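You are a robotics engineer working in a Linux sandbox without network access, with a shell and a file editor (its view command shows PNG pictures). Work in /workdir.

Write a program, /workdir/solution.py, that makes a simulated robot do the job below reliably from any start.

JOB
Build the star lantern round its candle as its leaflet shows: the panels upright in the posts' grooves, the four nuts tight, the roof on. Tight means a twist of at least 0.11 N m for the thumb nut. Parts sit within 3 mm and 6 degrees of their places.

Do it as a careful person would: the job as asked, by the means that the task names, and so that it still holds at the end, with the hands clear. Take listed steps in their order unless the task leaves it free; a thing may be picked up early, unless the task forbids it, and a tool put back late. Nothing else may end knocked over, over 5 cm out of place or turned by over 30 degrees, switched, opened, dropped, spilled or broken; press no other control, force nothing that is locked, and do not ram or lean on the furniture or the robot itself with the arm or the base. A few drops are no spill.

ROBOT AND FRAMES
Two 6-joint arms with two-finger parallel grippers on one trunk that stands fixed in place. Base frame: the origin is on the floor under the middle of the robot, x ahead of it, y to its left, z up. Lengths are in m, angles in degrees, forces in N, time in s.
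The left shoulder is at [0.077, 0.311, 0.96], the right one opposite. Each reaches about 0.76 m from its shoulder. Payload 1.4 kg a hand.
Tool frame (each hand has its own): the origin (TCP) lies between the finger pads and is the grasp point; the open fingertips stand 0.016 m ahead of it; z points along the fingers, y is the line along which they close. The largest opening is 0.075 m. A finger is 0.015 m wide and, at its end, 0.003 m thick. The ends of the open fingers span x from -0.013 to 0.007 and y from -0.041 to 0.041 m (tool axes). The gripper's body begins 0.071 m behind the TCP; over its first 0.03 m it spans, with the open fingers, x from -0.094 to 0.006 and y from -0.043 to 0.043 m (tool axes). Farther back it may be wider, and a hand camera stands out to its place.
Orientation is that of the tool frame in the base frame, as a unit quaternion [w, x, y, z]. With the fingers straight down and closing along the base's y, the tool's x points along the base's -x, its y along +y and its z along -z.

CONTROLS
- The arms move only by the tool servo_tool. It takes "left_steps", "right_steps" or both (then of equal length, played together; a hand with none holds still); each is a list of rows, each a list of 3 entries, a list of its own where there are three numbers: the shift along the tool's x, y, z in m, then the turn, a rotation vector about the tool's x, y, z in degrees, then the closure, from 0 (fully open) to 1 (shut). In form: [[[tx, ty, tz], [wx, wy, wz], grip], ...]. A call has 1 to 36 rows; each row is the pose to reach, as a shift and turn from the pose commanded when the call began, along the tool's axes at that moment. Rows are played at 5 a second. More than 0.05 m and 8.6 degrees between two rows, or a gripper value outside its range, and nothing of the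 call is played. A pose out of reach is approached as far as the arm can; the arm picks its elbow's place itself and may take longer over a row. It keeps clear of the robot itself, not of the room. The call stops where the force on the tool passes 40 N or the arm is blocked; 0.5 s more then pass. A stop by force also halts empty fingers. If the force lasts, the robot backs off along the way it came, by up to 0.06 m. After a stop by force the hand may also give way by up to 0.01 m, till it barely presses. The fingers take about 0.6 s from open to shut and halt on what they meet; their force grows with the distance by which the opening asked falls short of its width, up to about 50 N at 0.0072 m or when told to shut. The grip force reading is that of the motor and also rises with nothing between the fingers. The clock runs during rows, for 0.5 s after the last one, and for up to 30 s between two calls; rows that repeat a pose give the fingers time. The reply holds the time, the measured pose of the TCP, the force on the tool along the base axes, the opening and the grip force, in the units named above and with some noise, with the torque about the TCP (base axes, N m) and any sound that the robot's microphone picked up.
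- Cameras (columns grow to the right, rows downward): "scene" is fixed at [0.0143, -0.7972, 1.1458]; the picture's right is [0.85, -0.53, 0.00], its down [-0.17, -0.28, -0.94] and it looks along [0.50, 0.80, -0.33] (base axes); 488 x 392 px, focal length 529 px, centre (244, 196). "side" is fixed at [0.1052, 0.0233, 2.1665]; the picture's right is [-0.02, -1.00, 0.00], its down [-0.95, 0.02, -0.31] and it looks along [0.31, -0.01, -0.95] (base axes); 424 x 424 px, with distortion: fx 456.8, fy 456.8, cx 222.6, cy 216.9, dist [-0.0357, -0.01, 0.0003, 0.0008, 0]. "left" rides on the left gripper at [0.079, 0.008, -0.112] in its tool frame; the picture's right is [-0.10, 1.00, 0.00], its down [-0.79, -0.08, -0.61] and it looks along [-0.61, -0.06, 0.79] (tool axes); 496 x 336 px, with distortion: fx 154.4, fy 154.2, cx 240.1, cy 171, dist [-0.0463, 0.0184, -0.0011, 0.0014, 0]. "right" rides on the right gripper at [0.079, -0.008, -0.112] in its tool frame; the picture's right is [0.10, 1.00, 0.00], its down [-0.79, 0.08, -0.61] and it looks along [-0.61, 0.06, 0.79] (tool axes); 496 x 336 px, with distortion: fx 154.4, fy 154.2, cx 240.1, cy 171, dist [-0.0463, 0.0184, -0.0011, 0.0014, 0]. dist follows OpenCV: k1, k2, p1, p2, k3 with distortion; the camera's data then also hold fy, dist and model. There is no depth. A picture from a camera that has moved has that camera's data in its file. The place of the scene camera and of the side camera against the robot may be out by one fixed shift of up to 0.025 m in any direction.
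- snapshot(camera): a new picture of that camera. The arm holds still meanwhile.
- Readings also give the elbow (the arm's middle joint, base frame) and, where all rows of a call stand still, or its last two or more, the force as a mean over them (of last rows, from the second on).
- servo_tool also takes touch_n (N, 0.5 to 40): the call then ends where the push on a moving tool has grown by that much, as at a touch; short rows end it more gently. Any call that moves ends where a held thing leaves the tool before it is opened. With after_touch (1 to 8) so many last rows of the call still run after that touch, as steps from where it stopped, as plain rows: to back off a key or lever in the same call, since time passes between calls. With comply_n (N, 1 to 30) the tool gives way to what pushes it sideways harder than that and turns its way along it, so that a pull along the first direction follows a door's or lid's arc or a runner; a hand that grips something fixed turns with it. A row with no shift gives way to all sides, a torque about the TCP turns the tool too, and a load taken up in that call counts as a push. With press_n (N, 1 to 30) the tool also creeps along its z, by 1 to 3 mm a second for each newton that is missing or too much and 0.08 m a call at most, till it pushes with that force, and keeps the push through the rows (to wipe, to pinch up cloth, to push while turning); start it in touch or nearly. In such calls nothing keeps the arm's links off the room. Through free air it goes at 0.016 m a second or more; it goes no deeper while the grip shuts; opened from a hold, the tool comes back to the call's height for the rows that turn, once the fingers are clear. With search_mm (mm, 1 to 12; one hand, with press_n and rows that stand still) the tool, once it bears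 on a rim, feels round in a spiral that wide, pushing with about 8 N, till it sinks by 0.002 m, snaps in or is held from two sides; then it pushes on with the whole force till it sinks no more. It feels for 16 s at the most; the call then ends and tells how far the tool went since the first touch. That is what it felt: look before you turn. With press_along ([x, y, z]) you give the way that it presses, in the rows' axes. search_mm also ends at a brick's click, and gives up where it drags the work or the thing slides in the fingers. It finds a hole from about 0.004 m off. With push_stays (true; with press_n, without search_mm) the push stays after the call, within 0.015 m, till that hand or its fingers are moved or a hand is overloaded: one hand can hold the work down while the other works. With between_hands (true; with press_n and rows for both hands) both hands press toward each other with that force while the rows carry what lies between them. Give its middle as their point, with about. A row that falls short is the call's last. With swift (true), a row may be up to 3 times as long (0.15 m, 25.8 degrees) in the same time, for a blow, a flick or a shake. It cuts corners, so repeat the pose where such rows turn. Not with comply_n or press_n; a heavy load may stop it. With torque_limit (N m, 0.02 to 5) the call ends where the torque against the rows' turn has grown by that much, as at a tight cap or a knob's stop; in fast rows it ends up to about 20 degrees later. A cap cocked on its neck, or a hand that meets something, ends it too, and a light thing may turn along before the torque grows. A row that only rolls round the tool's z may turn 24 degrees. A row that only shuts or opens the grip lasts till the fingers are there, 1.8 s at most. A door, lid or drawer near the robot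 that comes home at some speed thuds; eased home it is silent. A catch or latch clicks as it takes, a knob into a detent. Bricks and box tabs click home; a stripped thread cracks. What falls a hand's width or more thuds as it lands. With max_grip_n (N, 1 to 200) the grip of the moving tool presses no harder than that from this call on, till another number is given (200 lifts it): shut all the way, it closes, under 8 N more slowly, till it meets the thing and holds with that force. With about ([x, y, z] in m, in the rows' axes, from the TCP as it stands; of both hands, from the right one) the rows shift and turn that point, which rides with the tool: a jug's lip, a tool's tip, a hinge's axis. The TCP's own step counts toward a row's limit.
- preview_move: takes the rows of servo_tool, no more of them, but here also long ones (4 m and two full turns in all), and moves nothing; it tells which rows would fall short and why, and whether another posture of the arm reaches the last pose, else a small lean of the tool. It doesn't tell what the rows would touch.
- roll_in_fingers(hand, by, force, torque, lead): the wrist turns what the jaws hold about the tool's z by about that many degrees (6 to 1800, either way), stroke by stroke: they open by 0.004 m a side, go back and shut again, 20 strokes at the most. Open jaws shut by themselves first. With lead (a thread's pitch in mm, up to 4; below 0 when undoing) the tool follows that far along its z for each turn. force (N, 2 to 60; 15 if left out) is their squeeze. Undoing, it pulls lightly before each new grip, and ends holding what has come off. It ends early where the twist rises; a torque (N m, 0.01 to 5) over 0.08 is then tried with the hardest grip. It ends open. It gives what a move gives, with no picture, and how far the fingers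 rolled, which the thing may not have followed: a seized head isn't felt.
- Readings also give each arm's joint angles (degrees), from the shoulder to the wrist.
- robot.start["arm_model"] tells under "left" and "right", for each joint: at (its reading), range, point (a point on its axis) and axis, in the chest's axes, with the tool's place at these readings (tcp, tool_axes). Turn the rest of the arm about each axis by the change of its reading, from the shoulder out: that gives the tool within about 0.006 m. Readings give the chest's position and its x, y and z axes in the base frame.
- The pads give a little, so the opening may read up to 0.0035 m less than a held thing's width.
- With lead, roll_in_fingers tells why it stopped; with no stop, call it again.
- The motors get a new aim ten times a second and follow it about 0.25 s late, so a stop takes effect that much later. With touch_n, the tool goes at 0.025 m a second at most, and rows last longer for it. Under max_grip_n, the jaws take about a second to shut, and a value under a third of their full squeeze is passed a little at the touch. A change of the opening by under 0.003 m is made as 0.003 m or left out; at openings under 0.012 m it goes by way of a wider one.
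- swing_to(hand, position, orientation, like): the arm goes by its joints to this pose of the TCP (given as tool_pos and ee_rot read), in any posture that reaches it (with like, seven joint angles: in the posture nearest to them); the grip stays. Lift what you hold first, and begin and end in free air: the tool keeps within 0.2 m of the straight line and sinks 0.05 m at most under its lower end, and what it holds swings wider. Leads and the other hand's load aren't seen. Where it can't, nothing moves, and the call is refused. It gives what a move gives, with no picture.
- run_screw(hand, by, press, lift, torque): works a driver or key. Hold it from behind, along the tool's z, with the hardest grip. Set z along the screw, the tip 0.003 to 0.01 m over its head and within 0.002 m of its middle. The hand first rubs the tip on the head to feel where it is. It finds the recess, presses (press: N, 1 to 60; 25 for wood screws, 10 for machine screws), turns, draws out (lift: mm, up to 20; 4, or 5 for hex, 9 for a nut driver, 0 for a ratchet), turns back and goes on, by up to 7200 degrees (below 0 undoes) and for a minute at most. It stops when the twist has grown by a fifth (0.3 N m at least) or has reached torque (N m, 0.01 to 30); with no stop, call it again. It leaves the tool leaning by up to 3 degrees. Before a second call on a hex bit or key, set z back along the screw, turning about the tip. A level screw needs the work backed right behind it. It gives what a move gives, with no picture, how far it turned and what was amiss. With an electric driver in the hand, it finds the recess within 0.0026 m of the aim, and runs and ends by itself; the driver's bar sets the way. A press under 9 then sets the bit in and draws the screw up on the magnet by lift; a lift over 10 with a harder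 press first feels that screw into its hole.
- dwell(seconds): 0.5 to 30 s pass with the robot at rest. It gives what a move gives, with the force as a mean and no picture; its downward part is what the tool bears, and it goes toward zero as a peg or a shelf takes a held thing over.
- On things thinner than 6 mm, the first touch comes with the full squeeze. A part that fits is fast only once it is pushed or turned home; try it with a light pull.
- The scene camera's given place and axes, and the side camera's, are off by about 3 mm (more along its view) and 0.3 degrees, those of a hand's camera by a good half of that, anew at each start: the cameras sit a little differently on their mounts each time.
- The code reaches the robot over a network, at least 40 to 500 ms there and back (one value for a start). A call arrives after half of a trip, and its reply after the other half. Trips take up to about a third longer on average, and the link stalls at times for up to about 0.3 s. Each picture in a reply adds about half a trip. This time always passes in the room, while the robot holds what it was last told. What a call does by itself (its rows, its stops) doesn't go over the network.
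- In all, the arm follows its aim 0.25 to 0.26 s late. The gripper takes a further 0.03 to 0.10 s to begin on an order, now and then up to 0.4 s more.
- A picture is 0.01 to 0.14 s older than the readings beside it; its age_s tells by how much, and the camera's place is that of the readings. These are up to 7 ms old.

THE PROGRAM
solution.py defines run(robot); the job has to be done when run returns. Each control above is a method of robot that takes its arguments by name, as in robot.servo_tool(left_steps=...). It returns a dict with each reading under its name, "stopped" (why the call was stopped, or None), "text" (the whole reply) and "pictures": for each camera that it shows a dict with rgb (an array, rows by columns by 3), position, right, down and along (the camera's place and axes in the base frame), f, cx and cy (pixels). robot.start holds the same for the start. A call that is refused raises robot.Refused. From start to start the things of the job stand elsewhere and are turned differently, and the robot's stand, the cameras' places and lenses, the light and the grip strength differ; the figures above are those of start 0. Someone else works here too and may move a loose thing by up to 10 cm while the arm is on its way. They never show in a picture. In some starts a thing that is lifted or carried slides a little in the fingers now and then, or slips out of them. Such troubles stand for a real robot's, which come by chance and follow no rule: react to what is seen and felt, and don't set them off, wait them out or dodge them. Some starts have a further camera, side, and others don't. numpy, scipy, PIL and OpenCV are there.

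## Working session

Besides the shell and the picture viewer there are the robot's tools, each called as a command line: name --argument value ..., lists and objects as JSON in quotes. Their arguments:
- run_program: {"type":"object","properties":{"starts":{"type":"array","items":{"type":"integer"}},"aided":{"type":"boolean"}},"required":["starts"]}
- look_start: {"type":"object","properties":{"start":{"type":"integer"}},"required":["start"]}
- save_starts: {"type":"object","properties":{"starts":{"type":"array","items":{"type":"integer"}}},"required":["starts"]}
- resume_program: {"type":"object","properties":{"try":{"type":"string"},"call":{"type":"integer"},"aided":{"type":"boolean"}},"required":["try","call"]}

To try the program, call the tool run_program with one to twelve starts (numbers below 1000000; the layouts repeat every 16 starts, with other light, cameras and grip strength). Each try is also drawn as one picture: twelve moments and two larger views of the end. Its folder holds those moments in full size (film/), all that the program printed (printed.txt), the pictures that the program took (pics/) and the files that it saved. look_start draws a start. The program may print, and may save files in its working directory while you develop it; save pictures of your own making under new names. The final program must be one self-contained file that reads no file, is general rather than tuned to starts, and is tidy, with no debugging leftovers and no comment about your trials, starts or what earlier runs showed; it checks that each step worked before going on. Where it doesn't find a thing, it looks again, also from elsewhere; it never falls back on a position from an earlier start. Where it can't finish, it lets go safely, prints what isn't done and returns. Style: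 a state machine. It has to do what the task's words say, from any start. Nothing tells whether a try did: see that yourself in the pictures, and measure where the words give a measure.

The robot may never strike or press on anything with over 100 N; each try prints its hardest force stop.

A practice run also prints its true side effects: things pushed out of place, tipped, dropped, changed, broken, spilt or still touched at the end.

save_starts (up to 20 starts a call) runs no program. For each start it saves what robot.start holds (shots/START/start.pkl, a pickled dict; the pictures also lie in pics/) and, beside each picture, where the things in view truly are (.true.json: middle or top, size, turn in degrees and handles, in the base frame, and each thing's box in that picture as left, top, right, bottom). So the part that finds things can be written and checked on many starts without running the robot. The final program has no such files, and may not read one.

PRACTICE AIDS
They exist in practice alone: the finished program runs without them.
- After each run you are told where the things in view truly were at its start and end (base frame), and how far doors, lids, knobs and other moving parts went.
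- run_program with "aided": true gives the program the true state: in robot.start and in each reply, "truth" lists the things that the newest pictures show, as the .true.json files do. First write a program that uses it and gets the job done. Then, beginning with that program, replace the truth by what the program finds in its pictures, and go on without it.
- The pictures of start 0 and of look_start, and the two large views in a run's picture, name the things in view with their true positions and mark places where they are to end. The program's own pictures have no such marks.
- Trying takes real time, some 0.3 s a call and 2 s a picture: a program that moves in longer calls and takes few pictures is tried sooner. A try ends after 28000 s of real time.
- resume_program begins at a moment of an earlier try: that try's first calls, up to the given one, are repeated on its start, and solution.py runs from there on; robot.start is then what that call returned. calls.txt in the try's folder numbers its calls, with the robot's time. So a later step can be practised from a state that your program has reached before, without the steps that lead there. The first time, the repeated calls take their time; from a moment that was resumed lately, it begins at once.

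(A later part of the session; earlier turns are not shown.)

```bash
cd /workdir && grep -n "roof" runs/016_start48/out.txt | head -22 | cut -c1-210; echo; grep -n -B3 -A8 "no place for the nut" runs/016_start48/out.txt | cut -c1-210
```

```text
833:#1324 t=3359 r=8373 cpu=212 inspect roof
834:   look#1326 r m[0.09 0.78 2901.31] T:roof[430 -430 767] yaw-163.0 tilt12 z[0.738, 0.797]
835:   look#1328 r m[0.12 0.81 3377.05] T:roof[430 -430 767] yaw-163.0 tilt12 z[0.738, 0.797]
836:   follow roof [-0.0 -6.7 -0.1 -0.5 0.3 -6.8] m[288.93 0.48 0.92 6129.55]
837:#1328 t=3367 r=8382 cpu=213 plan roof
838:#1328 t=3367 r=8382 cpu=213 take roof right seat=0 at[441 -420 768] tilt14 yaw18 tool 16/30 slant0 open28 stop0
839:   look#1331 r grasp[-0.5 -0.4 -43.5 -0.4 0.6 0.0] m[0.53 0.92 1721.41] T:roof[430 -430 767] yaw-163.0 tilt12 z[0.738, 0.797]
840:   look#1333 r grasp[1.3 0.1 1.4 -0.1 0.5 0.2] m[0.40 0.89 2615.81] T:roof[430 -430 767] yaw-163.0 tilt12 z[0.738, 0.797]
841:#1334 t=3383 r=8403 cpu=213 lift roof
844:   look#1337 r goal[30.7 -537.0 -90.8 4.7 16.9 -153.6] in[-2.8 -0.3 -2.2 0.3 -2.1 -0.0] gap15.1 m[0.60 0.91 2573.44] T:roof[430 -429 778] yaw-163.0 tilt12 z[0.749, 0.808]
845:#1337 t=3389 r=8414 cpu=213 redirect roof
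846:setback in redirect: there is no place for the roof
847:#1337 t=3389 r=8415 cpu=214 recover roof
848:   look#1339 r goal[27.9 -535.8 -80.4 4.4 17.6 -154.0] in[0.2 -0.1 -0.3 0.2 0.0 0.0] gap15.1 m[0.66 0.90 2623.37] T:roof[428 -428 788] yaw-164.0 tilt13 z[0.758, 0.818]
849:#1340 t=3398 r=8427 cpu=215 redirect roof
850:setback in redirect: there is no place for the roof
851:#1340 t=3398 r=8429 cpu=216 recover roof
852:   look#1342 r goal[27.1 -535.3 -69.2 4.5 18.4 -154.1] in[0.1 -0.0 -0.0 0.1 0.2 0.0] gap15.1 m[0.65 0.90 2618.09] T:roof[427 -427 800] yaw-164.0 tilt13 z[0.769, 0.83]
853:#1342 t=3401 r=8435 cpu=216 redirect roof
854:setback in redirect: there is no place for the roof
855:#1342 t=3401 r=8436 cpu=218 recover roof
856:   look#1344 r goal[26.9 -535.9 -54.4 4.9 18.9 -154.3] in[0.0 -0.0 0.1 0.1 0.3 0.0] gap15.1 m[0.68 0.89 2571.93] T:roof[427 -428 814] yaw-164.0 tilt13 z[0.784, 0.845]

641-#981 t=2418 r=5254 cpu=173 recover nut
642-   look#983 r goal[-1.4 0.8 19.1 1.2 -0.2 0.1] in[-0.1 0.1 0.4 0.0 -1.9 0.0] gap16.2 m[0.28 0.82 211.48] T:nut[444 69 888] yaw81.0 tilt13 z[0.877, 0.898]
643-#983 t=2421 r=5262 cpu=173 redirect nut
644:setback in redirect: there is no place for the nut
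645-#983 t=2421 r=5263 cpu=174 recover nut
646-   look#985 r goal[-1.9 0.3 28.4 1.2 0.1 -0.2] in[-0.4 0.0 0.8 0.0 0.2 0.0] gap16.2 m[0.31 0.82 208.87] T:nut[443 68 897] yaw81.0 tilt13 z[0.887, 0.908]
647-#985 t=2425 r=5270 cpu=174 redirect nut
648-#985 t=2425 r=5270 cpu=175 carry nut seat=None
649-#986 t=2431 r=5278 cpu=175 put nut
650-   look#987 r goal[2.5 -0.1 17.2 -0.1 -0.7 -0.3] in[0.0 -0.0 -0.1 -0.0 -0.4 -0.0] gap16.2 m[0.16 0.80 209.00] T:nut[372 -5 775] yaw87.0 tilt12 z[0.765, 0.786]
651-#988 t=2436 r=5287 cpu=175 release nut
652-   look#993 lr goal[-1.5 3.5 -0.2 0.7 0.7 0.1] m[0.58 0.73 188.24] T:nut[369 -1 757] yaw88.0 tilt0 z[0.749, 0.765]
```

```bash
cd /workdir; ls; wc -l src/*
```

```text
__pycache__
exp
mk.sh
o.png
pics
resume.txt
runs
shots
solution.py
src
src_014
src_016
start0
tools
view
   103 src/a_geo.py
   285 src/b_shapes.py
   153 src/c_arm.py
   303 src/d_view.py
   263 src/e_world.py
   172 src/f_find.py
   139 src/g_space.py
   301 src/h_plan.py
   156 src/i_rig.py
   695 src/j_job.py
  2570 total
```

```bash
cd /workdir; cat src/j_*.py
```

```text
# ---------------------------------------------------------------- the job

STEPS = ("cup", "candle", "post", "panel", "frame", "nut", "roof")
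SQUEEZE = {"base": 200, "cup": 15, "candle": 15, "post": 25, "panel": 25, "frame": 40, "nut": 15, "roof": 20}
PRESS_SPOTS = {"candle": [(11, 0, 40)], "panel": [(0, 0, 80)], "roof": [(0, 0, 44)],
               "frame": [(x, y, FRAME_HEIGHT) for x, y in circle(ROD, n=4)]}
NUT_TRAVEL = SEATING["nut"][0] - (FRAME_FLOOR + FRAME_HEIGHT) * MM
NUT_GRIP = tool_pose((0, 0, 19 * MM - NUT_TRAVEL), 0, 0) @ pose((MM, 0, 0))
LEAD = 0.7 * MM / (2 * np.pi)
# The twist to read off a tight nut, in N m. The reading holds the joints' friction too, so this leaves room for it.
TIGHT = 0.26
TABLE_WINDOW = np.array([(-0.212, -0.56), (0.18, 0.56)])
MOST_SETBACKS, MOST_PLANS = 8, 14

# How a part may creep or slide between the pads, and how it may be pushed about where it lies.
CREEP = np.r_[np.array([1, 0.05, 1]) * MM, np.array([0.1, 2, 0.05]) * DEG]
SLIDE = np.r_[np.array([5, 0.1, 5]) * MM, np.array([0.3, 8, 0.2]) * DEG]

# The right arm's first looks: a point on the mat in mm, the tool's tilt, side lean and roll, the camera's height.
FIRST_LOOKS = ((-130, -110, 0, 0, 0, 0.97), (-120, -330, -5, 0, 0, 0.96), (-20, -330, 15, 0, 80, 0.97),
               (40, -260, 20, 0, 0, 0.96), (-20, -200, 15, 0, -80, 0.96), (40, -40, 20, 0, 0, 0.96),
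               (-60, -20, 10, 15, 50, 0.95), (-100, -200, 10, -15, -40, 0.95))
SEARCH_SPOTS = np.array([(x, y) for y in (440, -440, 260, -260, 90, -90) for x in (90, -110)]) * MM


def landmarks(shape, T):
    return apply(T, shape.tips[::max(len(shape.tips) // 8, 1)])


class Job:
    """The state machine. Each state is a method that returns the name of the next one."""

    def __init__(self, robot):
        self.world = World(robot.start)
        self.rig = Rig(robot, self.world)
        self.thing = self.move = self.site = None
        self.setbacks, self.in_the_way, self.quitting = collections.Counter(), [], False

    def step(self, state):
        """Runs one state. A setback leads to recover, and too many of them to the end."""
        try:
            return getattr(self, state)()
        except (Trouble, self.rig.robot.Refused) as trouble:
            print(f"setback in {state}: {trouble}")
        if self.quitting:
            return {"finish": None, "let_go": "finish"}.get(state, "let_go")
        self.setbacks[self.thing] += 1
        self.quitting = self.setbacks[self.thing] > MOST_SETBACKS
        return "survey" if state == "survey" and not self.quitting else "recover"

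    # ---- moving about and looking

    def park(self, arm, busy=()):
        """Takes an arm up and back; and aside, as far as it takes to keep clear of the posed shapes in busy."""
        for aside in (-5, 20, 40, 60, 80):
            q = PARKED + np.array([arm.side * aside, -0.3 * max(aside, 0), 0, 0, 0, 0]) * DEG
            if (all(gap_between(*body, *part, 0.05) >= 0.05 for body in busy for part in arm.bodies(q))
                    and self.rig.travel(arm, q)):
                return
        raise Trouble(f"the {arm.name} arm finds no way back")

    def reach(self, arm, T, later=()):
        """Takes an arm to a pose. The other one gives way, also for the poses that come later."""
        other, qs = self.world.other(arm), [self.rig.posture(arm, each) for each in (T, *later)]
        busy = [body for q in qs for body in arm.bodies(q)]
        near = any(gap_between(*body, *part, 0.04) < 0.04 for body in busy for part in other.bodies())
        if near or not self.rig.travel(arm, qs[0]):
            self.park(other, busy + arm.bodies(np.r_[qs[0][0], PARKED[1:]]))
            if not self.rig.travel(arm, qs[0]):
                raise Trouble("there is no free way")

    def gaze(self, arm, points, before=(), busy=(), distance=0.16):
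        """Turns an arm's camera to the points, and tells whether it could."""
        for q in itertools.islice(viewpoints(self.world, arm, points, before, busy, distance), 5):
            with contextlib.suppress(FellShort):
                if self.rig.travel(arm, q):
                    return True
        return False

    def views_of(self, points, count, distance, before=()):
        """Pictures of the points from so many new sides, taken by the nearer empty hand."""
        middle, views = np.mean(points, axis=0), []
        arm = min(self.world.arms, key=lambda arm: norm(arm.shoulder[:3, 3] - middle) + bool(arm.width))
        other = self.world.other(arm)
        if min(shape.distance(apply(inv(T), points)).min() for shape, T in other.bodies()) < 0.13:
            self.park(other)
        for _ in range(count):
            if self.gaze(arm, points, [view.eye for view in [*before, *views]], distance=distance):
                views += self.rig.look(arm)
            else:
                self.park(other)
        return views

    def confirm(self, thing, views, deviations=PUSH):
        """Makes sure that a part is where it was, or near there."""
        found = self.world.follow(thing, views, deviations)
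        if found.edges < (0.15 if thing is self.world.base else 0.24) * found.area / (found.area + 350):
            self.world.lose(thing)
            raise Trouble(f"the {thing.kind} is not where it was")

    def watch(self, *eyes):
        """Looks, and follows the held part if it has slid in the fingers."""
        views = self.rig.look(*eyes)
        self.world.follow(self.thing, views, SLIDE)
        return views

    def spot(self, thing, views, window):
        """Looks for a missing part in the views. The base is sought with what has been built on it."""
        world, shape = self.world, thing.last_figure
        if shape in (None, thing.shape):
            return Finder(world, views).find([thing], *window, max(1.0 - 0.1 * thing.searches, 0.7))
        start = world.mat.T @ pose([*window.mean(0), thing.last_seen[2, 3]], thing.last_seen[:3, :3])
        T = hunt(views, shape, start, world.screens(), 0.12)
        if merit(views, shape, T, world.screens()).edges > 0.2:
            world.put(thing, T, FLAT)

    def seek(self, thing):
        """Looks for a missing part round where it was last seen, then all over the table."""
        world, spots, views, before = self.world, list(SEARCH_SPOTS), [], thing.last_seen
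        if before is not None:
            place = apply(before, thing.shape.centre)[:2]
            spots = [np.clip(place, *TABLE_WINDOW)] + sorted(spots, key=lambda spot: norm(spot - place))
        thing.searches += 1
        world.veils = [block_shape((-215, -560, -9), (180, 560, (thing.last_figure or thing.shape).high[2] / MM), 200)]
        try:
            for spot in spots:
                points = apply(world.mat.T, np.c_[spot + np.array(circle(0.05, n=6)), np.full(6, 0.02)])
                views = views[-6:] + self.views_of(points, 2 if views else 3, 0.19)
                self.spot(thing, views, np.clip([spot - 0.15, spot + 0.15], *TABLE_WINDOW))
                if thing.known:
                    break
            else:
                raise Trouble(f"a {thing.kind} is nowhere to be seen")
        finally:
            world.veils = []
        if thing is world.base and before is not None:
            quarters = np.round(wrap(yaw_of(before) - yaw_of(thing.local)) / (np.pi / 2))
            thing.local = thing.local @ pose(R=rot_z(quarters * np.pi / 2))

    def sight_in_seat(self, views, highest):
        """Looks for the part in its seat, or up to a height over it, and tells whether it is there."""
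        world, thing, goal = self.world, self.thing, self.move.goal
        poses = [shifted(goal.T, UP * high) for high in np.arange(-self.run_down(), highest, 1.5 * MM)]
        merits = [merit(views, thing.shape, T, world.screens(thing)) for T in poses]
        best = max(range(len(poses)), key=lambda k: merits[k].total * (1 if k else 1.1))
        if merits[best].edges < 0.12 or merits[best].edges + merits[best].tones < 0.65:
            return False
        world.put(thing, poses[best], spread(0.7, 2, 1, 1.5))
        world.hand_over(thing, goal.carrier)
        thing.seat = goal.seat
        world.observe(views, 3)
        return True

    # ---- states: finding and choosing

    def orient(self):
        """Finds the mat in the first pictures, or else from where the hands park."""
        world, rig, pictures = self.world, self.rig, self.rig.robot.start["pictures"]
        views = [world.view(pictures[arm.name], arm) for arm in world.arms]
        views += [View(picture) for name, picture in pictures.items() if name not in HANDS]
        for swing in (0, 15, -15, None):
            T = find_mat(views)
            if T is not None:
                world.put(world.mat, T, MAT_DOUBT)
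                return "survey"
            for arm in world.arms * (swing is not None):
                rig.play(arm, rig.glide(arm, arm.q, PARKED + np.array([swing, 0, 0, -25, 0, 0]) * DEG))
                views.append(rig.snap(arm))
        print("not done: everything, since the mat is nowhere to be seen")
        return None

    def survey(self):
        """Looks over the mat with both hands, learns the arms' errors, and finds the parts."""
        world, rig = self.world, self.rig
        views = [rig.snap(arm) for arm in world.arms]
        self.park(world.arms[0])
        for arm in world.arms[::-1]:
            for x, y, tilt, side, roll, height in FIRST_LOOKS:
                point = apply(world.mat.T, np.array([x, -arm.side * y, 0]) * MM)
                heading = np.arctan2(*(point - arm.shoulder[:3, 3])[1::-1])
                for more in range(0, 40, 5):
                    R = (rot_z(heading) @ rot_y(np.pi - (tilt + more) * DEG)
                         @ rot_x(-arm.side * side * DEG) @ rot_z(-arm.side * roll * DEG))
                    ray, mount = R @ [-0.3, 0, 0.95], R @ arm.mount[:3, 3]
                    q = arm.solve(pose(point - (point[2] - mount[2] - height) / ray[2] * ray - mount, R))
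                    if not np.isnan(q[0]) and Space(world, arm).gap(q, 0.03) > 0.029 and rig.travel(arm, q):
                        views.append(rig.snap(arm))
                        break
            self.park(arm)
        world.fit_mounts(views)
        world.calibrate(views, 40)
        large = ("panel", "frame", "roof", "base")
        for kinds in (large, ("post", "candle", "cup", "nut") + large):
            for kind in kinds:
                missing = [thing for thing in world.things if thing.kind == kind and not thing.known]
                if missing:
                    Finder(world, views[2:]).find(missing, *TABLE_WINDOW, 0.9)
            world.calibrate(views, 6)
        return "choose"

    def choose(self):
        """Picks the next part: first what it takes to get the base within reach, then by the leaflet."""
        world, self.move = self.world, None
        undone = [thing for thing in world.things[1:] if thing is not world.base and not thing.done]
        if self.quitting or not undone:
            return "finish"
        for self.thing in [world.base] + undone:
            if self.thing.local is None and (self.thing is world.base or not self.thing.searches):
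                return "search"
        self.site, self.in_the_way = None, []
        if not any(post.done for post in world.parts("post")) and world.base.plans < 3:
            self.site, self.in_the_way = work_spot(world)
        if self.site:
            self.thing = (self.in_the_way + [world.base])[0]
        else:
            kind = min((thing.kind for thing in undone), key=STEPS.index)
            self.thing = min((thing for thing in undone if thing.kind == kind), key=lambda thing: (
                thing.seat is None, not thing.known,
                thing.known and norm(thing.middle - world.arms[0].shoulder[:3, 3]) + self.setbacks[thing] // 2))
        if self.thing.seat is not None:
            self.move = self.thing.move
            return "check"
        return "inspect" if self.thing.known else "search"

    def search(self):
        """Looks for a missing part: in its seat if it was last seen there, else on the table."""
        world, thing, move = self.world, self.thing, self.thing.move
        taken = [None] + [other.seat for other in world.parts(thing.kind)]
        if (move and move.goal.seat not in taken and move.goal.carrier.known
                and norm((world.mat.T @ thing.last_seen - move.goal.T)[:2, 3]) < 0.05):
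            self.move = move
            if self.sight_in_seat(self.views_of(landmarks(thing.shape, move.goal.T), 2, 0.14), move.goal.entry + 2 * MM):
                return "check"
        self.seek(thing)
        return "choose"

    def inspect(self):
        """Looks at the part from two sides or more, and settles how it lies."""
        world, thing = self.world, self.thing
        points = landmarks(thing.shape, thing.T)
        views = self.views_of(points, 2, 0.14)
        if thing.kind in ("post", "cup", "nut") and thing.carrier is world.mat:
            world.lose(thing)
            middle = apply(thing.last_seen, thing.shape.centre)[:2]
            Finder(world, views).find([thing], middle - 0.02, middle + 0.02, 0.7)
            if not thing.known:
                raise Trouble(f"the {thing.kind} is not where it was")
        else:
            self.confirm(thing, views)
        more = views
        while thing.kind == "post" and more:
            world.read_grooves(thing, more)
            sure = np.abs(thing.votes[:2] - thing.votes[2:]).min() >= 5
            more = [] if sure or len(views) > 4 else self.views_of(points, 1, 0.13, views)
            views = views + more
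        return "plan"

    def choices(self, seated):
        """Sets of goals for the part, best first: its seats, then places from where there may be a way to them."""
        world, thing = self.world, self.thing
        if thing is world.base:
            yield [Goal(world.mat, self.site.local @ pose(R=rot_z(k * np.pi / 2))) for k in range(4)]
            return
        if seated and thing not in self.in_the_way:
            yield seats(world, thing.kind)
        if thing.held:
            yield [goal for goal in (self.move.goal, self.move.source) if goal.seat is None]
        turns = [rest for rest, _ in RESTS[thing.kind][thing.kind == "panel":]]
        if thing.kind in LEANS and tilt_of(thing.T) > 45 * DEG:
            turns.insert(1, rot_x(LEANS[thing.kind] * DEG))
        for R in turns:
            yield rests(world, thing, R, (self.site or world.base).local)

    def plan(self):
        thing = self.thing
        thing.plans += 1
        if thing.plans > MOST_PLANS:
            return "finish"
        for goals in filter(None, self.choices(seated=True)):
            self.move = thing.move = plan_move(self.world, thing, goals)
            if self.move:
                return "take"
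        raise Trouble(f"no way to move the {thing.kind}")

    # ---- states: moving a part

    def take(self):
        """Brings the hand round the part by sight, and grips it."""
< truncated lines 291-394 >
...ove.thing.shape.tips[move.thing.shape.tips[:, 2] < 2 * MM]
        points = apply(shifted(goal.T, UP * (goal.entry + 4 * MM)), foot[::max(len(foot) // 6, 1)])
        busy = [body for high in (goal.entry + 4 * MM, move.stop, goal.rise)
                for body in move.arm.bodies(self.rig.posture(move.arm, self.holding(high)))]
        own = (self.holding(goal.entry) @ move.arm.eye())[:3, 3]
        return [move.arm] + [other] * self.gaze(other, points, [own], busy, 0.14 + 0.01 * self.setbacks[move.thing])

    def align(self):
        """Steers the part to just over the mouth of its seat, by sight."""
        world, rig, move, goal = self.world, self.rig, self.move, self.move.goal
        arm, thing, high = move.arm, move.thing, goal.entry + 4 * MM
        move.eyes = self.observers()
        world.loosen(thing, CREEP, move.pinch)
        views = self.watch(*move.eyes)
        if goal.seat is not None:
            self.confirm(world.base, views)
        if thing.kind == "post" and world.read_grooves(thing, views):
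            return "redirect"
        if self.slid_too_far():
            return "redirect"
        if norm((thing.T - goal.T)[:2, 3]) > 0.025:
            raise Trouble(f"the {thing.kind} is not over its seat")
        if goal.rise > goal.entry + 30 * MM:
            rig.line(arm, self.holding(goal.entry + 20 * MM), step=7 * MM)
            self.watch(*move.eyes)
        shake, tolerance = FULL, (0.6 if thing.kind in ("panel", "nut", "frame") else 0.9) * MM
        for attempt in range(6):
            self.keep_hold()
            T = self.holding(high)
            if shake is UPRIGHT:
                q = np.where(UPRIGHT > 0, rig.posture(arm, T), rig.commanded(arm))
                T = arm.tool(q + arm.errors[PLAY] * LASTING)
            rig.line(arm, T, shake)
            rig.weigh(arm, shake, 1 / (attempt + 2))
            self.watch(*move.eyes)
            miss = offset(shifted(goal.T, UP * high), thing.T)
            ahead, aside = (rot_z(-arm.q[0]) @ miss[:3])[:2]
            shake = UPRIGHT if abs(aside) < 0.8 * tolerance and norm(miss[3:]) < 0.8 * DEG else FULL
            if shake is UPRIGHT and np.hypot(ahead, aside) < tolerance * (1 + attempt / 4):
                break
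        if norm(miss[:2]) > 2.5 * MM:
            raise Trouble(f"the {thing.kind} does not come to rest over its seat")
        return "insert"

    def sink(self, low, enough, radii, rim=np.inf):
        """Lets the part down towards the height low till it is below enough: straight, or in circles of the radii in mm.

        At the height rim there is an edge that it may catch on.
        """
        world, rig, move = self.world, self.rig, self.move
        for attempt, radius in enumerate(radii):
            self.keep_hold()
            high = self.height()
            outside = high > rim - 1.2 * MM
            if radius:
                if attempt and outside:
                    rig.line(move.arm, self.holding(high + 3 * MM))
                rig.stir(move.arm, self.holding(min(high, rim)), radius * MM, np.clip(min(high, rim) - low, 0, 9 * MM))
            else:
                rig.line(move.arm, self.holding(low), UPRIGHT if outside else GENTLE, 4 * MM, fade=outside or low < 0)
            world.loosen(world.base, spread(0.7, 0.7, 0, 0))
            world.loosen(move.thing, CREEP / 2, move.pinch)
            self.watch(*move.eyes)
            if self.height() < enough + 0.3 * MM * attempt:
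                return
        raise Trouble(f"the {move.thing.kind} does not go in")

    def insert(self):
        """Slides the part into its seat, and makes sure by the depth that it went in."""
        move, kind, entry = self.move, self.thing.kind, self.move.goal.entry
        if entry > 10 * MM:
            self.sink(entry - 7 * MM, entry - 3.8 * MM, (0, 1.0, 1.6, 2.4) if kind == "panel" else (1.2, 2.0, 2.8), entry)
            last = max(move.stop, 7 * MM)
            for low in np.linspace(entry - 7 * MM, last, int(max(entry - last - 10 * MM, 0) / 0.045 + 1.99))[1:]:
                self.sink(low, low + 6 * MM, (0, 1.2, 0, 2.0, 0))
        rim = (PLATE - SOCKET_FLOOR) * MM if kind == "post" else entry
        if rim < 10 * MM:
            self.sink(-2.5 * MM, (2.0 if kind in ("nut", "roof") else 1.2) * MM, (1.2, 2.0, 2.8, 1.6), rim)
        elif not move.stop:
            self.sink(-2.5 * MM, 1.5 * MM, (0, 1.2, 2.0))
        return "release"

    def open_hand(self, opening):
        """Takes the strain off the arm, and opens its fingers."""
        arm = self.move.arm
        if arm.width:
            arm.droop, arm.width = np.zeros(6), 0.0
            self.rig.play(arm, [arm.q])
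        self.rig.fingers(arm, opening)
        self.rig.steady(arm)

    def release(self):
        """Lets go and draws back. A panel that was held by its edges slides down the last part of its grooves."""
        world, rig, move = self.world, self.rig, self.move
        arm, thing = move.arm, move.thing
        world.hand_over(thing, move.goal.carrier)
        self.open_hand(move.parting)
        thing.seat = move.goal.seat
        world.loosen(thing, spread(1, 2, 1 if thing.seat is None else 2, 2))
        rig.line(arm, shifted(rig.aimed(arm), move.retreat), step=7 * MM)
        move.near = False
        if move.stop:
            world.lose(thing)
        views = rig.look(*world.arms)
        if move.stop and not self.sight_in_seat(views, move.stop + 8 * MM):
            raise Trouble(f"the {thing.kind} is not in its seat")
        if thing.seat is not None and thing.kind != "nut":
            self.confirm(thing, views, spread(2, 3, 5, 3))
        return "choose" if thing.seat is None else "check"

    def check(self):
        """Judges by the last look whether the part has come home."""
        thing, move = self.thing, self.move
        miss = offset(move.goal.T, thing.T)
        if thing.kind == "nut":
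            return "mount"
        if norm(miss[:2]) < 3 * MM and miss[2] < (1.6 if thing.kind == "post" else 2.2) * MM and tilt_of(thing.T) < 5 * DEG:
            thing.done = True
            return "choose"
        if thing.kind in PRESS_SPOTS and not move.pressed:
            return "press"
        thing.seat = None
        raise Trouble(f"the {thing.kind} has not come home")

    def press(self):
        """Pushes a part that stands too high down with the tips of the shut fingers."""
        world, rig, thing = self.world, self.rig, self.thing
        self.move.pressed, depth = True, max(self.height(), 0)
        point = max(apply(thing.T, np.array(PRESS_SPOTS[thing.kind]) * MM), key=lambda point: point[2])
        found = plan_press(world, thing, point, depth)
        if found:
            arm, T = found
            rig.fingers(arm, 0)
            self.reach(arm, shifted(T, 0.025 * UP), [T])
            self.steer(arm, lambda: shifted(T, 5 * MM * UP), 1.5 * MM)
            rig.line(arm, shifted(T, -UP * depth + 6 * MM * arm.downward()), GENTLE, 3 * MM)
            rig.line(arm, shifted(T, 0.04 * UP), step=7 * MM)
            world.lose(thing)
            if not self.sight_in_seat(rig.look(*world.arms), depth + 5 * MM):
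                raise Trouble(f"the {thing.kind} is not in its seat")
        return "check"

    # ---- states: the nuts

    def round_nut(self, arm):
        """The tool's poses round the rod, by the hand's roll from its middle; a growing roll does the nut up."""
        T = self.move.goal.T
        heading = np.arctan2(*(T[:3, 3] - arm.shoulder[:3, 3])[1::-1])
        middle = yaw_of(tool_pose(T[:3, 3], heading, 0) @ inv(T @ NUT_GRIP))
        return lambda roll: T @ pose(R=rot_z(middle - roll)) @ NUT_GRIP

    def free_rolls(self, arm):
        """The ends of the widest range of roll over which a hand can go round the nut."""
        path, space = self.round_nut(arm), Space(self.world, arm, [self.thing], alone=True)

        def free(roll):
            q = arm.solve(path(roll))
            return strain(q) < 1.2 and space.gaps(arm.bodies(q, self.move.parting), 3 * MM).min() > MM

        runs = [list(run) for fine, run in itertools.groupby(np.arange(-132, 133, 6) * DEG, free) if fine]
        widest = max(runs, key=len, default=[0.0])
        return widest[0], widest[-1]

    def run_down(self):
        """How far the nut has run down its thread, going by its turns."""
        return min(self.move.turned * LEAD, NUT_TRAVEL)

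    def mount(self):
        """Picks the hand that has the most room to turn the nut, and sends the other one away."""
        move = self.move
        move.parting, move.retreat = move.opened(5 * MM), 0.04 * UP
        move.arm = max(self.world.arms, key=lambda arm: np.ptp(self.free_rolls(arm)))
        self.park(self.world.other(move.arm))
        return "screw"

    def come_round_nut(self, force):
        """Takes the open hand back to the start of a stroke, looks and grips. Returns the stroke's path and its ends."""
        world, rig, move = self.world, self.rig, self.move
        arm, nut = move.arm, move.thing
        (first, last), path = self.free_rolls(arm), self.round_nut(arm)
        if last - first < 35 * DEG:
            raise Trouble("there is no room to turn the nut")
        nut.local = shifted(move.goal.local, -UP * self.run_down())
        world.forget(nut.states, spread(0.3, 0, 1, 0.5))
        now = yaw_of(path(0) @ inv(rig.aimed(arm)))
        if move.near and norm((path(now) - arm.tool())[:3, 3]) < 0.015:
            rig.turn(arm, path, now, first, 22 * DEG)
        else:
            rig.fingers(arm, move.parting)
            self.reach(arm, shifted(path(first), 0.03 * UP), [path(roll) for roll in np.linspace(first, last, 5)])
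            world.loosen(world.base, spread(1, 1, 0, 0))
            self.confirm(world.base, rig.look(arm))
            move.near = True
            rig.line(arm, self.round_nut(arm)(first), GENTLE)
        world.loosen(world.base, spread(1.5, 1.5, 0, 0))
        self.confirm(world.base, rig.look(arm))
        path = self.round_nut(arm)
        if norm((path(first) - arm.tool())[:2, 3]) > 2 * MM:
            rig.line(arm, path(first), GENTLE)
        self.pinch(force)
        return path, first, last

    def screw(self):
        """One stroke with a light grip. It bears down, so that the lantern stays where it is."""
        rig, move, arm = self.rig, self.move, self.move.arm
        path, first, last = self.come_round_nut(12)
        down = 8 * MM * arm.downward()
        rig.line(arm, shifted(path(first), down))
        try:
            rig.turn(arm, lambda roll: shifted(path(roll), down), first, last, 14 * DEG, torque_limit=0.1)
            stiff = False
        except Stopped:
            stiff = True
        move.turned += yaw_of(path((first + last) / 2) @ inv(arm.tool())) + (last - first) / 2
        self.open_hand(move.parting)
        return "tighten" if stiff or move.turned * LEAD > 1.3 * NUT_TRAVEL else "screw"

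    def tighten(self):
        """Turns on in small steps with the hardest grip, pressing the lantern on the mat, till the twist is enough."""
        rig, move, arm = self.rig, self.move, self.move.arm
        path, roll, _ = self.come_round_nut(200)
        depth, twists = 16 * MM, [0.0]
        rig.line(arm, shifted(path(roll), depth * arm.downward()))
        while twists[-1] < TIGHT and len(twists) < 16 and (len(twists) < 6 or max(twists[-3:]) > 0.1):
            roll += np.clip(10 * (TIGHT + 0.04 - twists[-1]), 1, 2.5) * DEG
            depth = min(depth + 2 * MM * (twists[-1] > 0.15), 24 * MM)
            twists.append(rig.twist(arm, shifted(path(roll), depth * arm.downward())))
        self.open_hand(move.parting)
        if twists[-1] < TIGHT and np.mean(twists[-5:]) < 0.19:
            move.slack_tries += 1
            if move.slack_tries > 6:
                raise Trouble("the nut does not get tight")
            return "screw"
        if self.run_down() < NUT_TRAVEL / 2 and self.height() > -NUT_TRAVEL / 2:
            raise Trouble("the nut sticks before it is down")
        move.thing.done = True
        rig.line(arm, shifted(rig.aimed(arm), move.retreat), step=7 * MM)
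        return "choose"

    # ---- states: setbacks and the end

    def recover(self):
        """Gets clear after a setback, and finds out how things stand."""
        world, rig, move, thing = self.world, self.rig, self.move, self.thing
        world.loosen(world.mat, spread(2, 0.4, 0, 0))
        if move is None:
            return "choose"
        arm = move.arm
        if move.near and world.base.known and thing is not world.base:
            world.loosen(world.base, spread(2, 2, 0, 0))
        if thing.held and arm.holds:
            if self.quitting or self.setbacks[thing] % 3 == 0:
                move.given_up.append(move.goal)
            rig.withdraw(arm, UP * max(move.ceiling - arm.tool()[2, 3], 0.015))
            move.ceiling = 0.0
            if not world.base.known:
                self.seek(world.base)
            world.loosen(thing, 2 * CREEP, move.pinch)
            self.watch(arm)
            with contextlib.suppress(Trouble):
                self.park(world.other(arm))
            return "redirect"
        if thing.seat is None:
            thing.shunned.append((move.source.T @ move.taken)[:3, :3])
        if move.near:
            if not (thing.seat is not None and move.turned):
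                world.lose(thing)
            at_source = norm((move.source.T @ move.taken - arm.tool())[:3, 3]) < 0.03
            self.open_hand(move.opening if at_source else move.parting)
            move.near = False
            rig.withdraw(arm, -BACK * arm.tool()[:3, 2] if at_source else move.retreat)
        return "choose"

    def let_go(self):
        """Lets a part that cannot be put back down on whatever lies under it."""
        for arm in self.world.arms:
            for thing in [thing for thing in self.world.parts() if thing.carrier is arm]:
                drop = apply(thing.T, thing.shape.tips)[:, 2].min() - self.world.mat.T[2, 3]
                with contextlib.suppress(Trouble):
                    self.rig.line(arm, shifted(arm.tool(), -UP * drop), touch_n=5)
                self.world.hand_over(thing, self.world.mat)
            if arm.width:
                self.rig.fingers(arm, min(arm.width + 0.012, 0.075))
                self.rig.line(arm, shifted(arm.tool(), 0.04 * UP))
        return "finish"

    def finish(self):
        """Tells what is not done, and takes the hands away."""
        undone = collections.Counter(thing.kind for thing in self.world.things[2:] if not thing.done)
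        print("not done: " + ", ".join(f"{undone[kind]} {kind}" for kind in STEPS if undone[kind]) if undone
              else "the lantern is built")
        self.quitting = True
        for arm in self.world.arms:
            with contextlib.suppress(Trouble):
                self.park(arm)
        return None


def run(robot):
    job, state = Job(robot), "orient"
    while state:
        state = job.step(state)
```

```bash
cd /workdir; sed -n 288,398p src/j_job.py
```

```text
    def take(self):
        """Brings the hand round the part by sight, and grips it."""
        world, rig, move = self.world, self.rig, self.move
        arm, thing = move.arm, move.thing
        T = thing.T @ move.taken
        rig.fingers(arm, move.opening)
        self.reach(arm, shifted(T, -T[:3, 2] * BACK), [T])
        views = rig.look(arm)
        self.confirm(thing, views)
        if norm(thing.middle - apply(move.source.T, thing.shape.centre)) > 5 * MM:
            return "choose"
        if thing.kind == "post" and world.read_grooves(thing, views):
            return "plan"
        move.near = True
        if move.opening - move.width < 8 * MM:
            self.steer(arm, lambda: thing.T @ move.taken @ pose((0, 0, -0.018)), 0.6 * MM)
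        self.steer(arm, lambda: thing.T @ move.taken, 1.5 * MM)
        self.pinch(SQUEEZE[thing.kind])
        world.hand_over(thing, arm)
        pinch, narrow = apply(thing.local, apply(move.held, move.pinch)), move.width < 0.05
        turn = rot_log(move.held[:3, :3].T @ thing.local[:3, :3].T) * [1, 0, narrow]
        thing.local = pose(pinch * [1, 0, 1], rot_exp(turn)) @ shifted(thing.local, -pinch)
        world.forget(thing.states, np.zeros(6))
        world.loosen(thing, np.r_[np.array([1, 0.3, 1]) * MM, np.array([0.3, 3, 0.2 if narrow else 2]) * DEG], pinch)
        return "lift"

    def pinch(self, force):
        """Shuts the fingers, and makes sure by their opening that the part is between them."""
        move = self.move
        self.rig.grip(move.arm, force)
        if abs(move.arm.width - move.width) > min(4 * MM, 0.6 * move.width):
            self.world.lose(move.thing)
            raise Trouble(f"the {move.thing.kind} is not in the fingers")

    def lift(self):
        """Lifts the part, and learns how far its weight draws the arm down."""
        rig, move, arm = self.rig, self.move, self.move.arm
        lifted = shifted(arm.tool(), UP * move.lift)
        move.ceiling = lifted[2, 3]
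        rig.line(arm, shifted(lifted, 4 * MM * UP), step=4 * MM)
        for _ in range(4):
            rig.line(arm, lifted, UPRIGHT)
            rig.weigh(arm, UPRIGHT, 0.8)
            if arm.tool()[2, 3] > lifted[2, 3] - 6 * MM:
                self.watch(arm)
                return "redirect" if self.slid_too_far() else "carry"
        rig.line(arm, shifted(lifted, -UP * move.lift))
        self.world.lose(move.thing)
        raise Trouble(f"the {move.thing.kind} does not come up")

    def steer(self, arm, target, tolerance):
        """Brings the empty hand, by sight, to a pose that follows what it sees."""
        for _ in range(3):
            self.rig.line(arm, target(), GENTLE)
            self.rig.look(arm)
            if (np.abs((inv(target()) @ arm.tool())[:3, 3]) < [1.5 * MM, tolerance, 1.5 * MM]).all():
                return

    def holding(self, high):
        """The tool's pose that has the part by so much over its goal."""
        return shifted(self.move.goal.T, UP * high) @ inv(self.thing.local)

    def height(self):
        return (self.thing.T - self.move.goal.T)[2, 3]

    def slid_too_far(self):
        """Whether the part has slid so far in the fingers that the plan for putting it down no longer holds."""
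        move = self.move
        slide = offset(move.held, inv(self.thing.local))
        if norm(slide[:3]) < 3 * MM and norm(slide[3:]) < 5 * DEG:
            return False
        move.held = inv(self.thing.local)
        space = Space(self.world, move.arm, [self.thing], alone=True)
        return norm(slide[3:]) > 15 * DEG or np.isinf(move.rate_placing(space))

    def keep_hold(self):
        if self.slid_too_far():
            raise Trouble(f"the {self.thing.kind} has slid in the fingers")

    def redirect(self):
        """Finds a goal for the part as it now lies in the fingers."""
        move = self.move
        move.thing.plans += 1
        seated = not move.given_up and move.thing.plans <= MOST_PLANS
        for goals in itertools.chain(self.choices(seated), [[move.source]]):
            if plan_placing(move, [goal for goal in goals if goal not in move.given_up]):
                return "carry"
        raise Trouble(f"there is no place for the {self.thing.kind}")

    def carry(self):
        move = self.move
        self.reach(move.arm, self.holding(move.goal.rise), [self.holding(move.stop)])
        move.ceiling = move.arm.tool()[2, 3]
        return "align" if move.goal.entry else "put"

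    def put(self):
        """Sets the part down on the mat."""
        self.watch(self.move.arm)
        self.keep_hold()
        self.rig.line(self.move.arm, self.holding(-1 * MM), GENTLE, 3 * MM)
        return "release"

    def observers(self):
        """Brings the free hand's camera to the mouth of the seat. Returns the arms that see it."""
        move, goal, other = self.move, self.move.goal, self.world.other(self.move.arm)
        foot = move.thing.shape.tips[move.thing.shape.tips[:, 2] < 2 * MM]
        points = apply(shifted(goal.T, UP * (goal.entry + 4 * MM)), foot[::max(len(foot) // 6, 1)])
        busy = [body for high in (goal.entry + 4 * MM, move.stop, goal.rise)
                for body in move.arm.bodies(self.rig.posture(move.arm, self.holding(high)))]
        own = (self.holding(goal.entry) @ move.arm.eye())[:3, 3]
```

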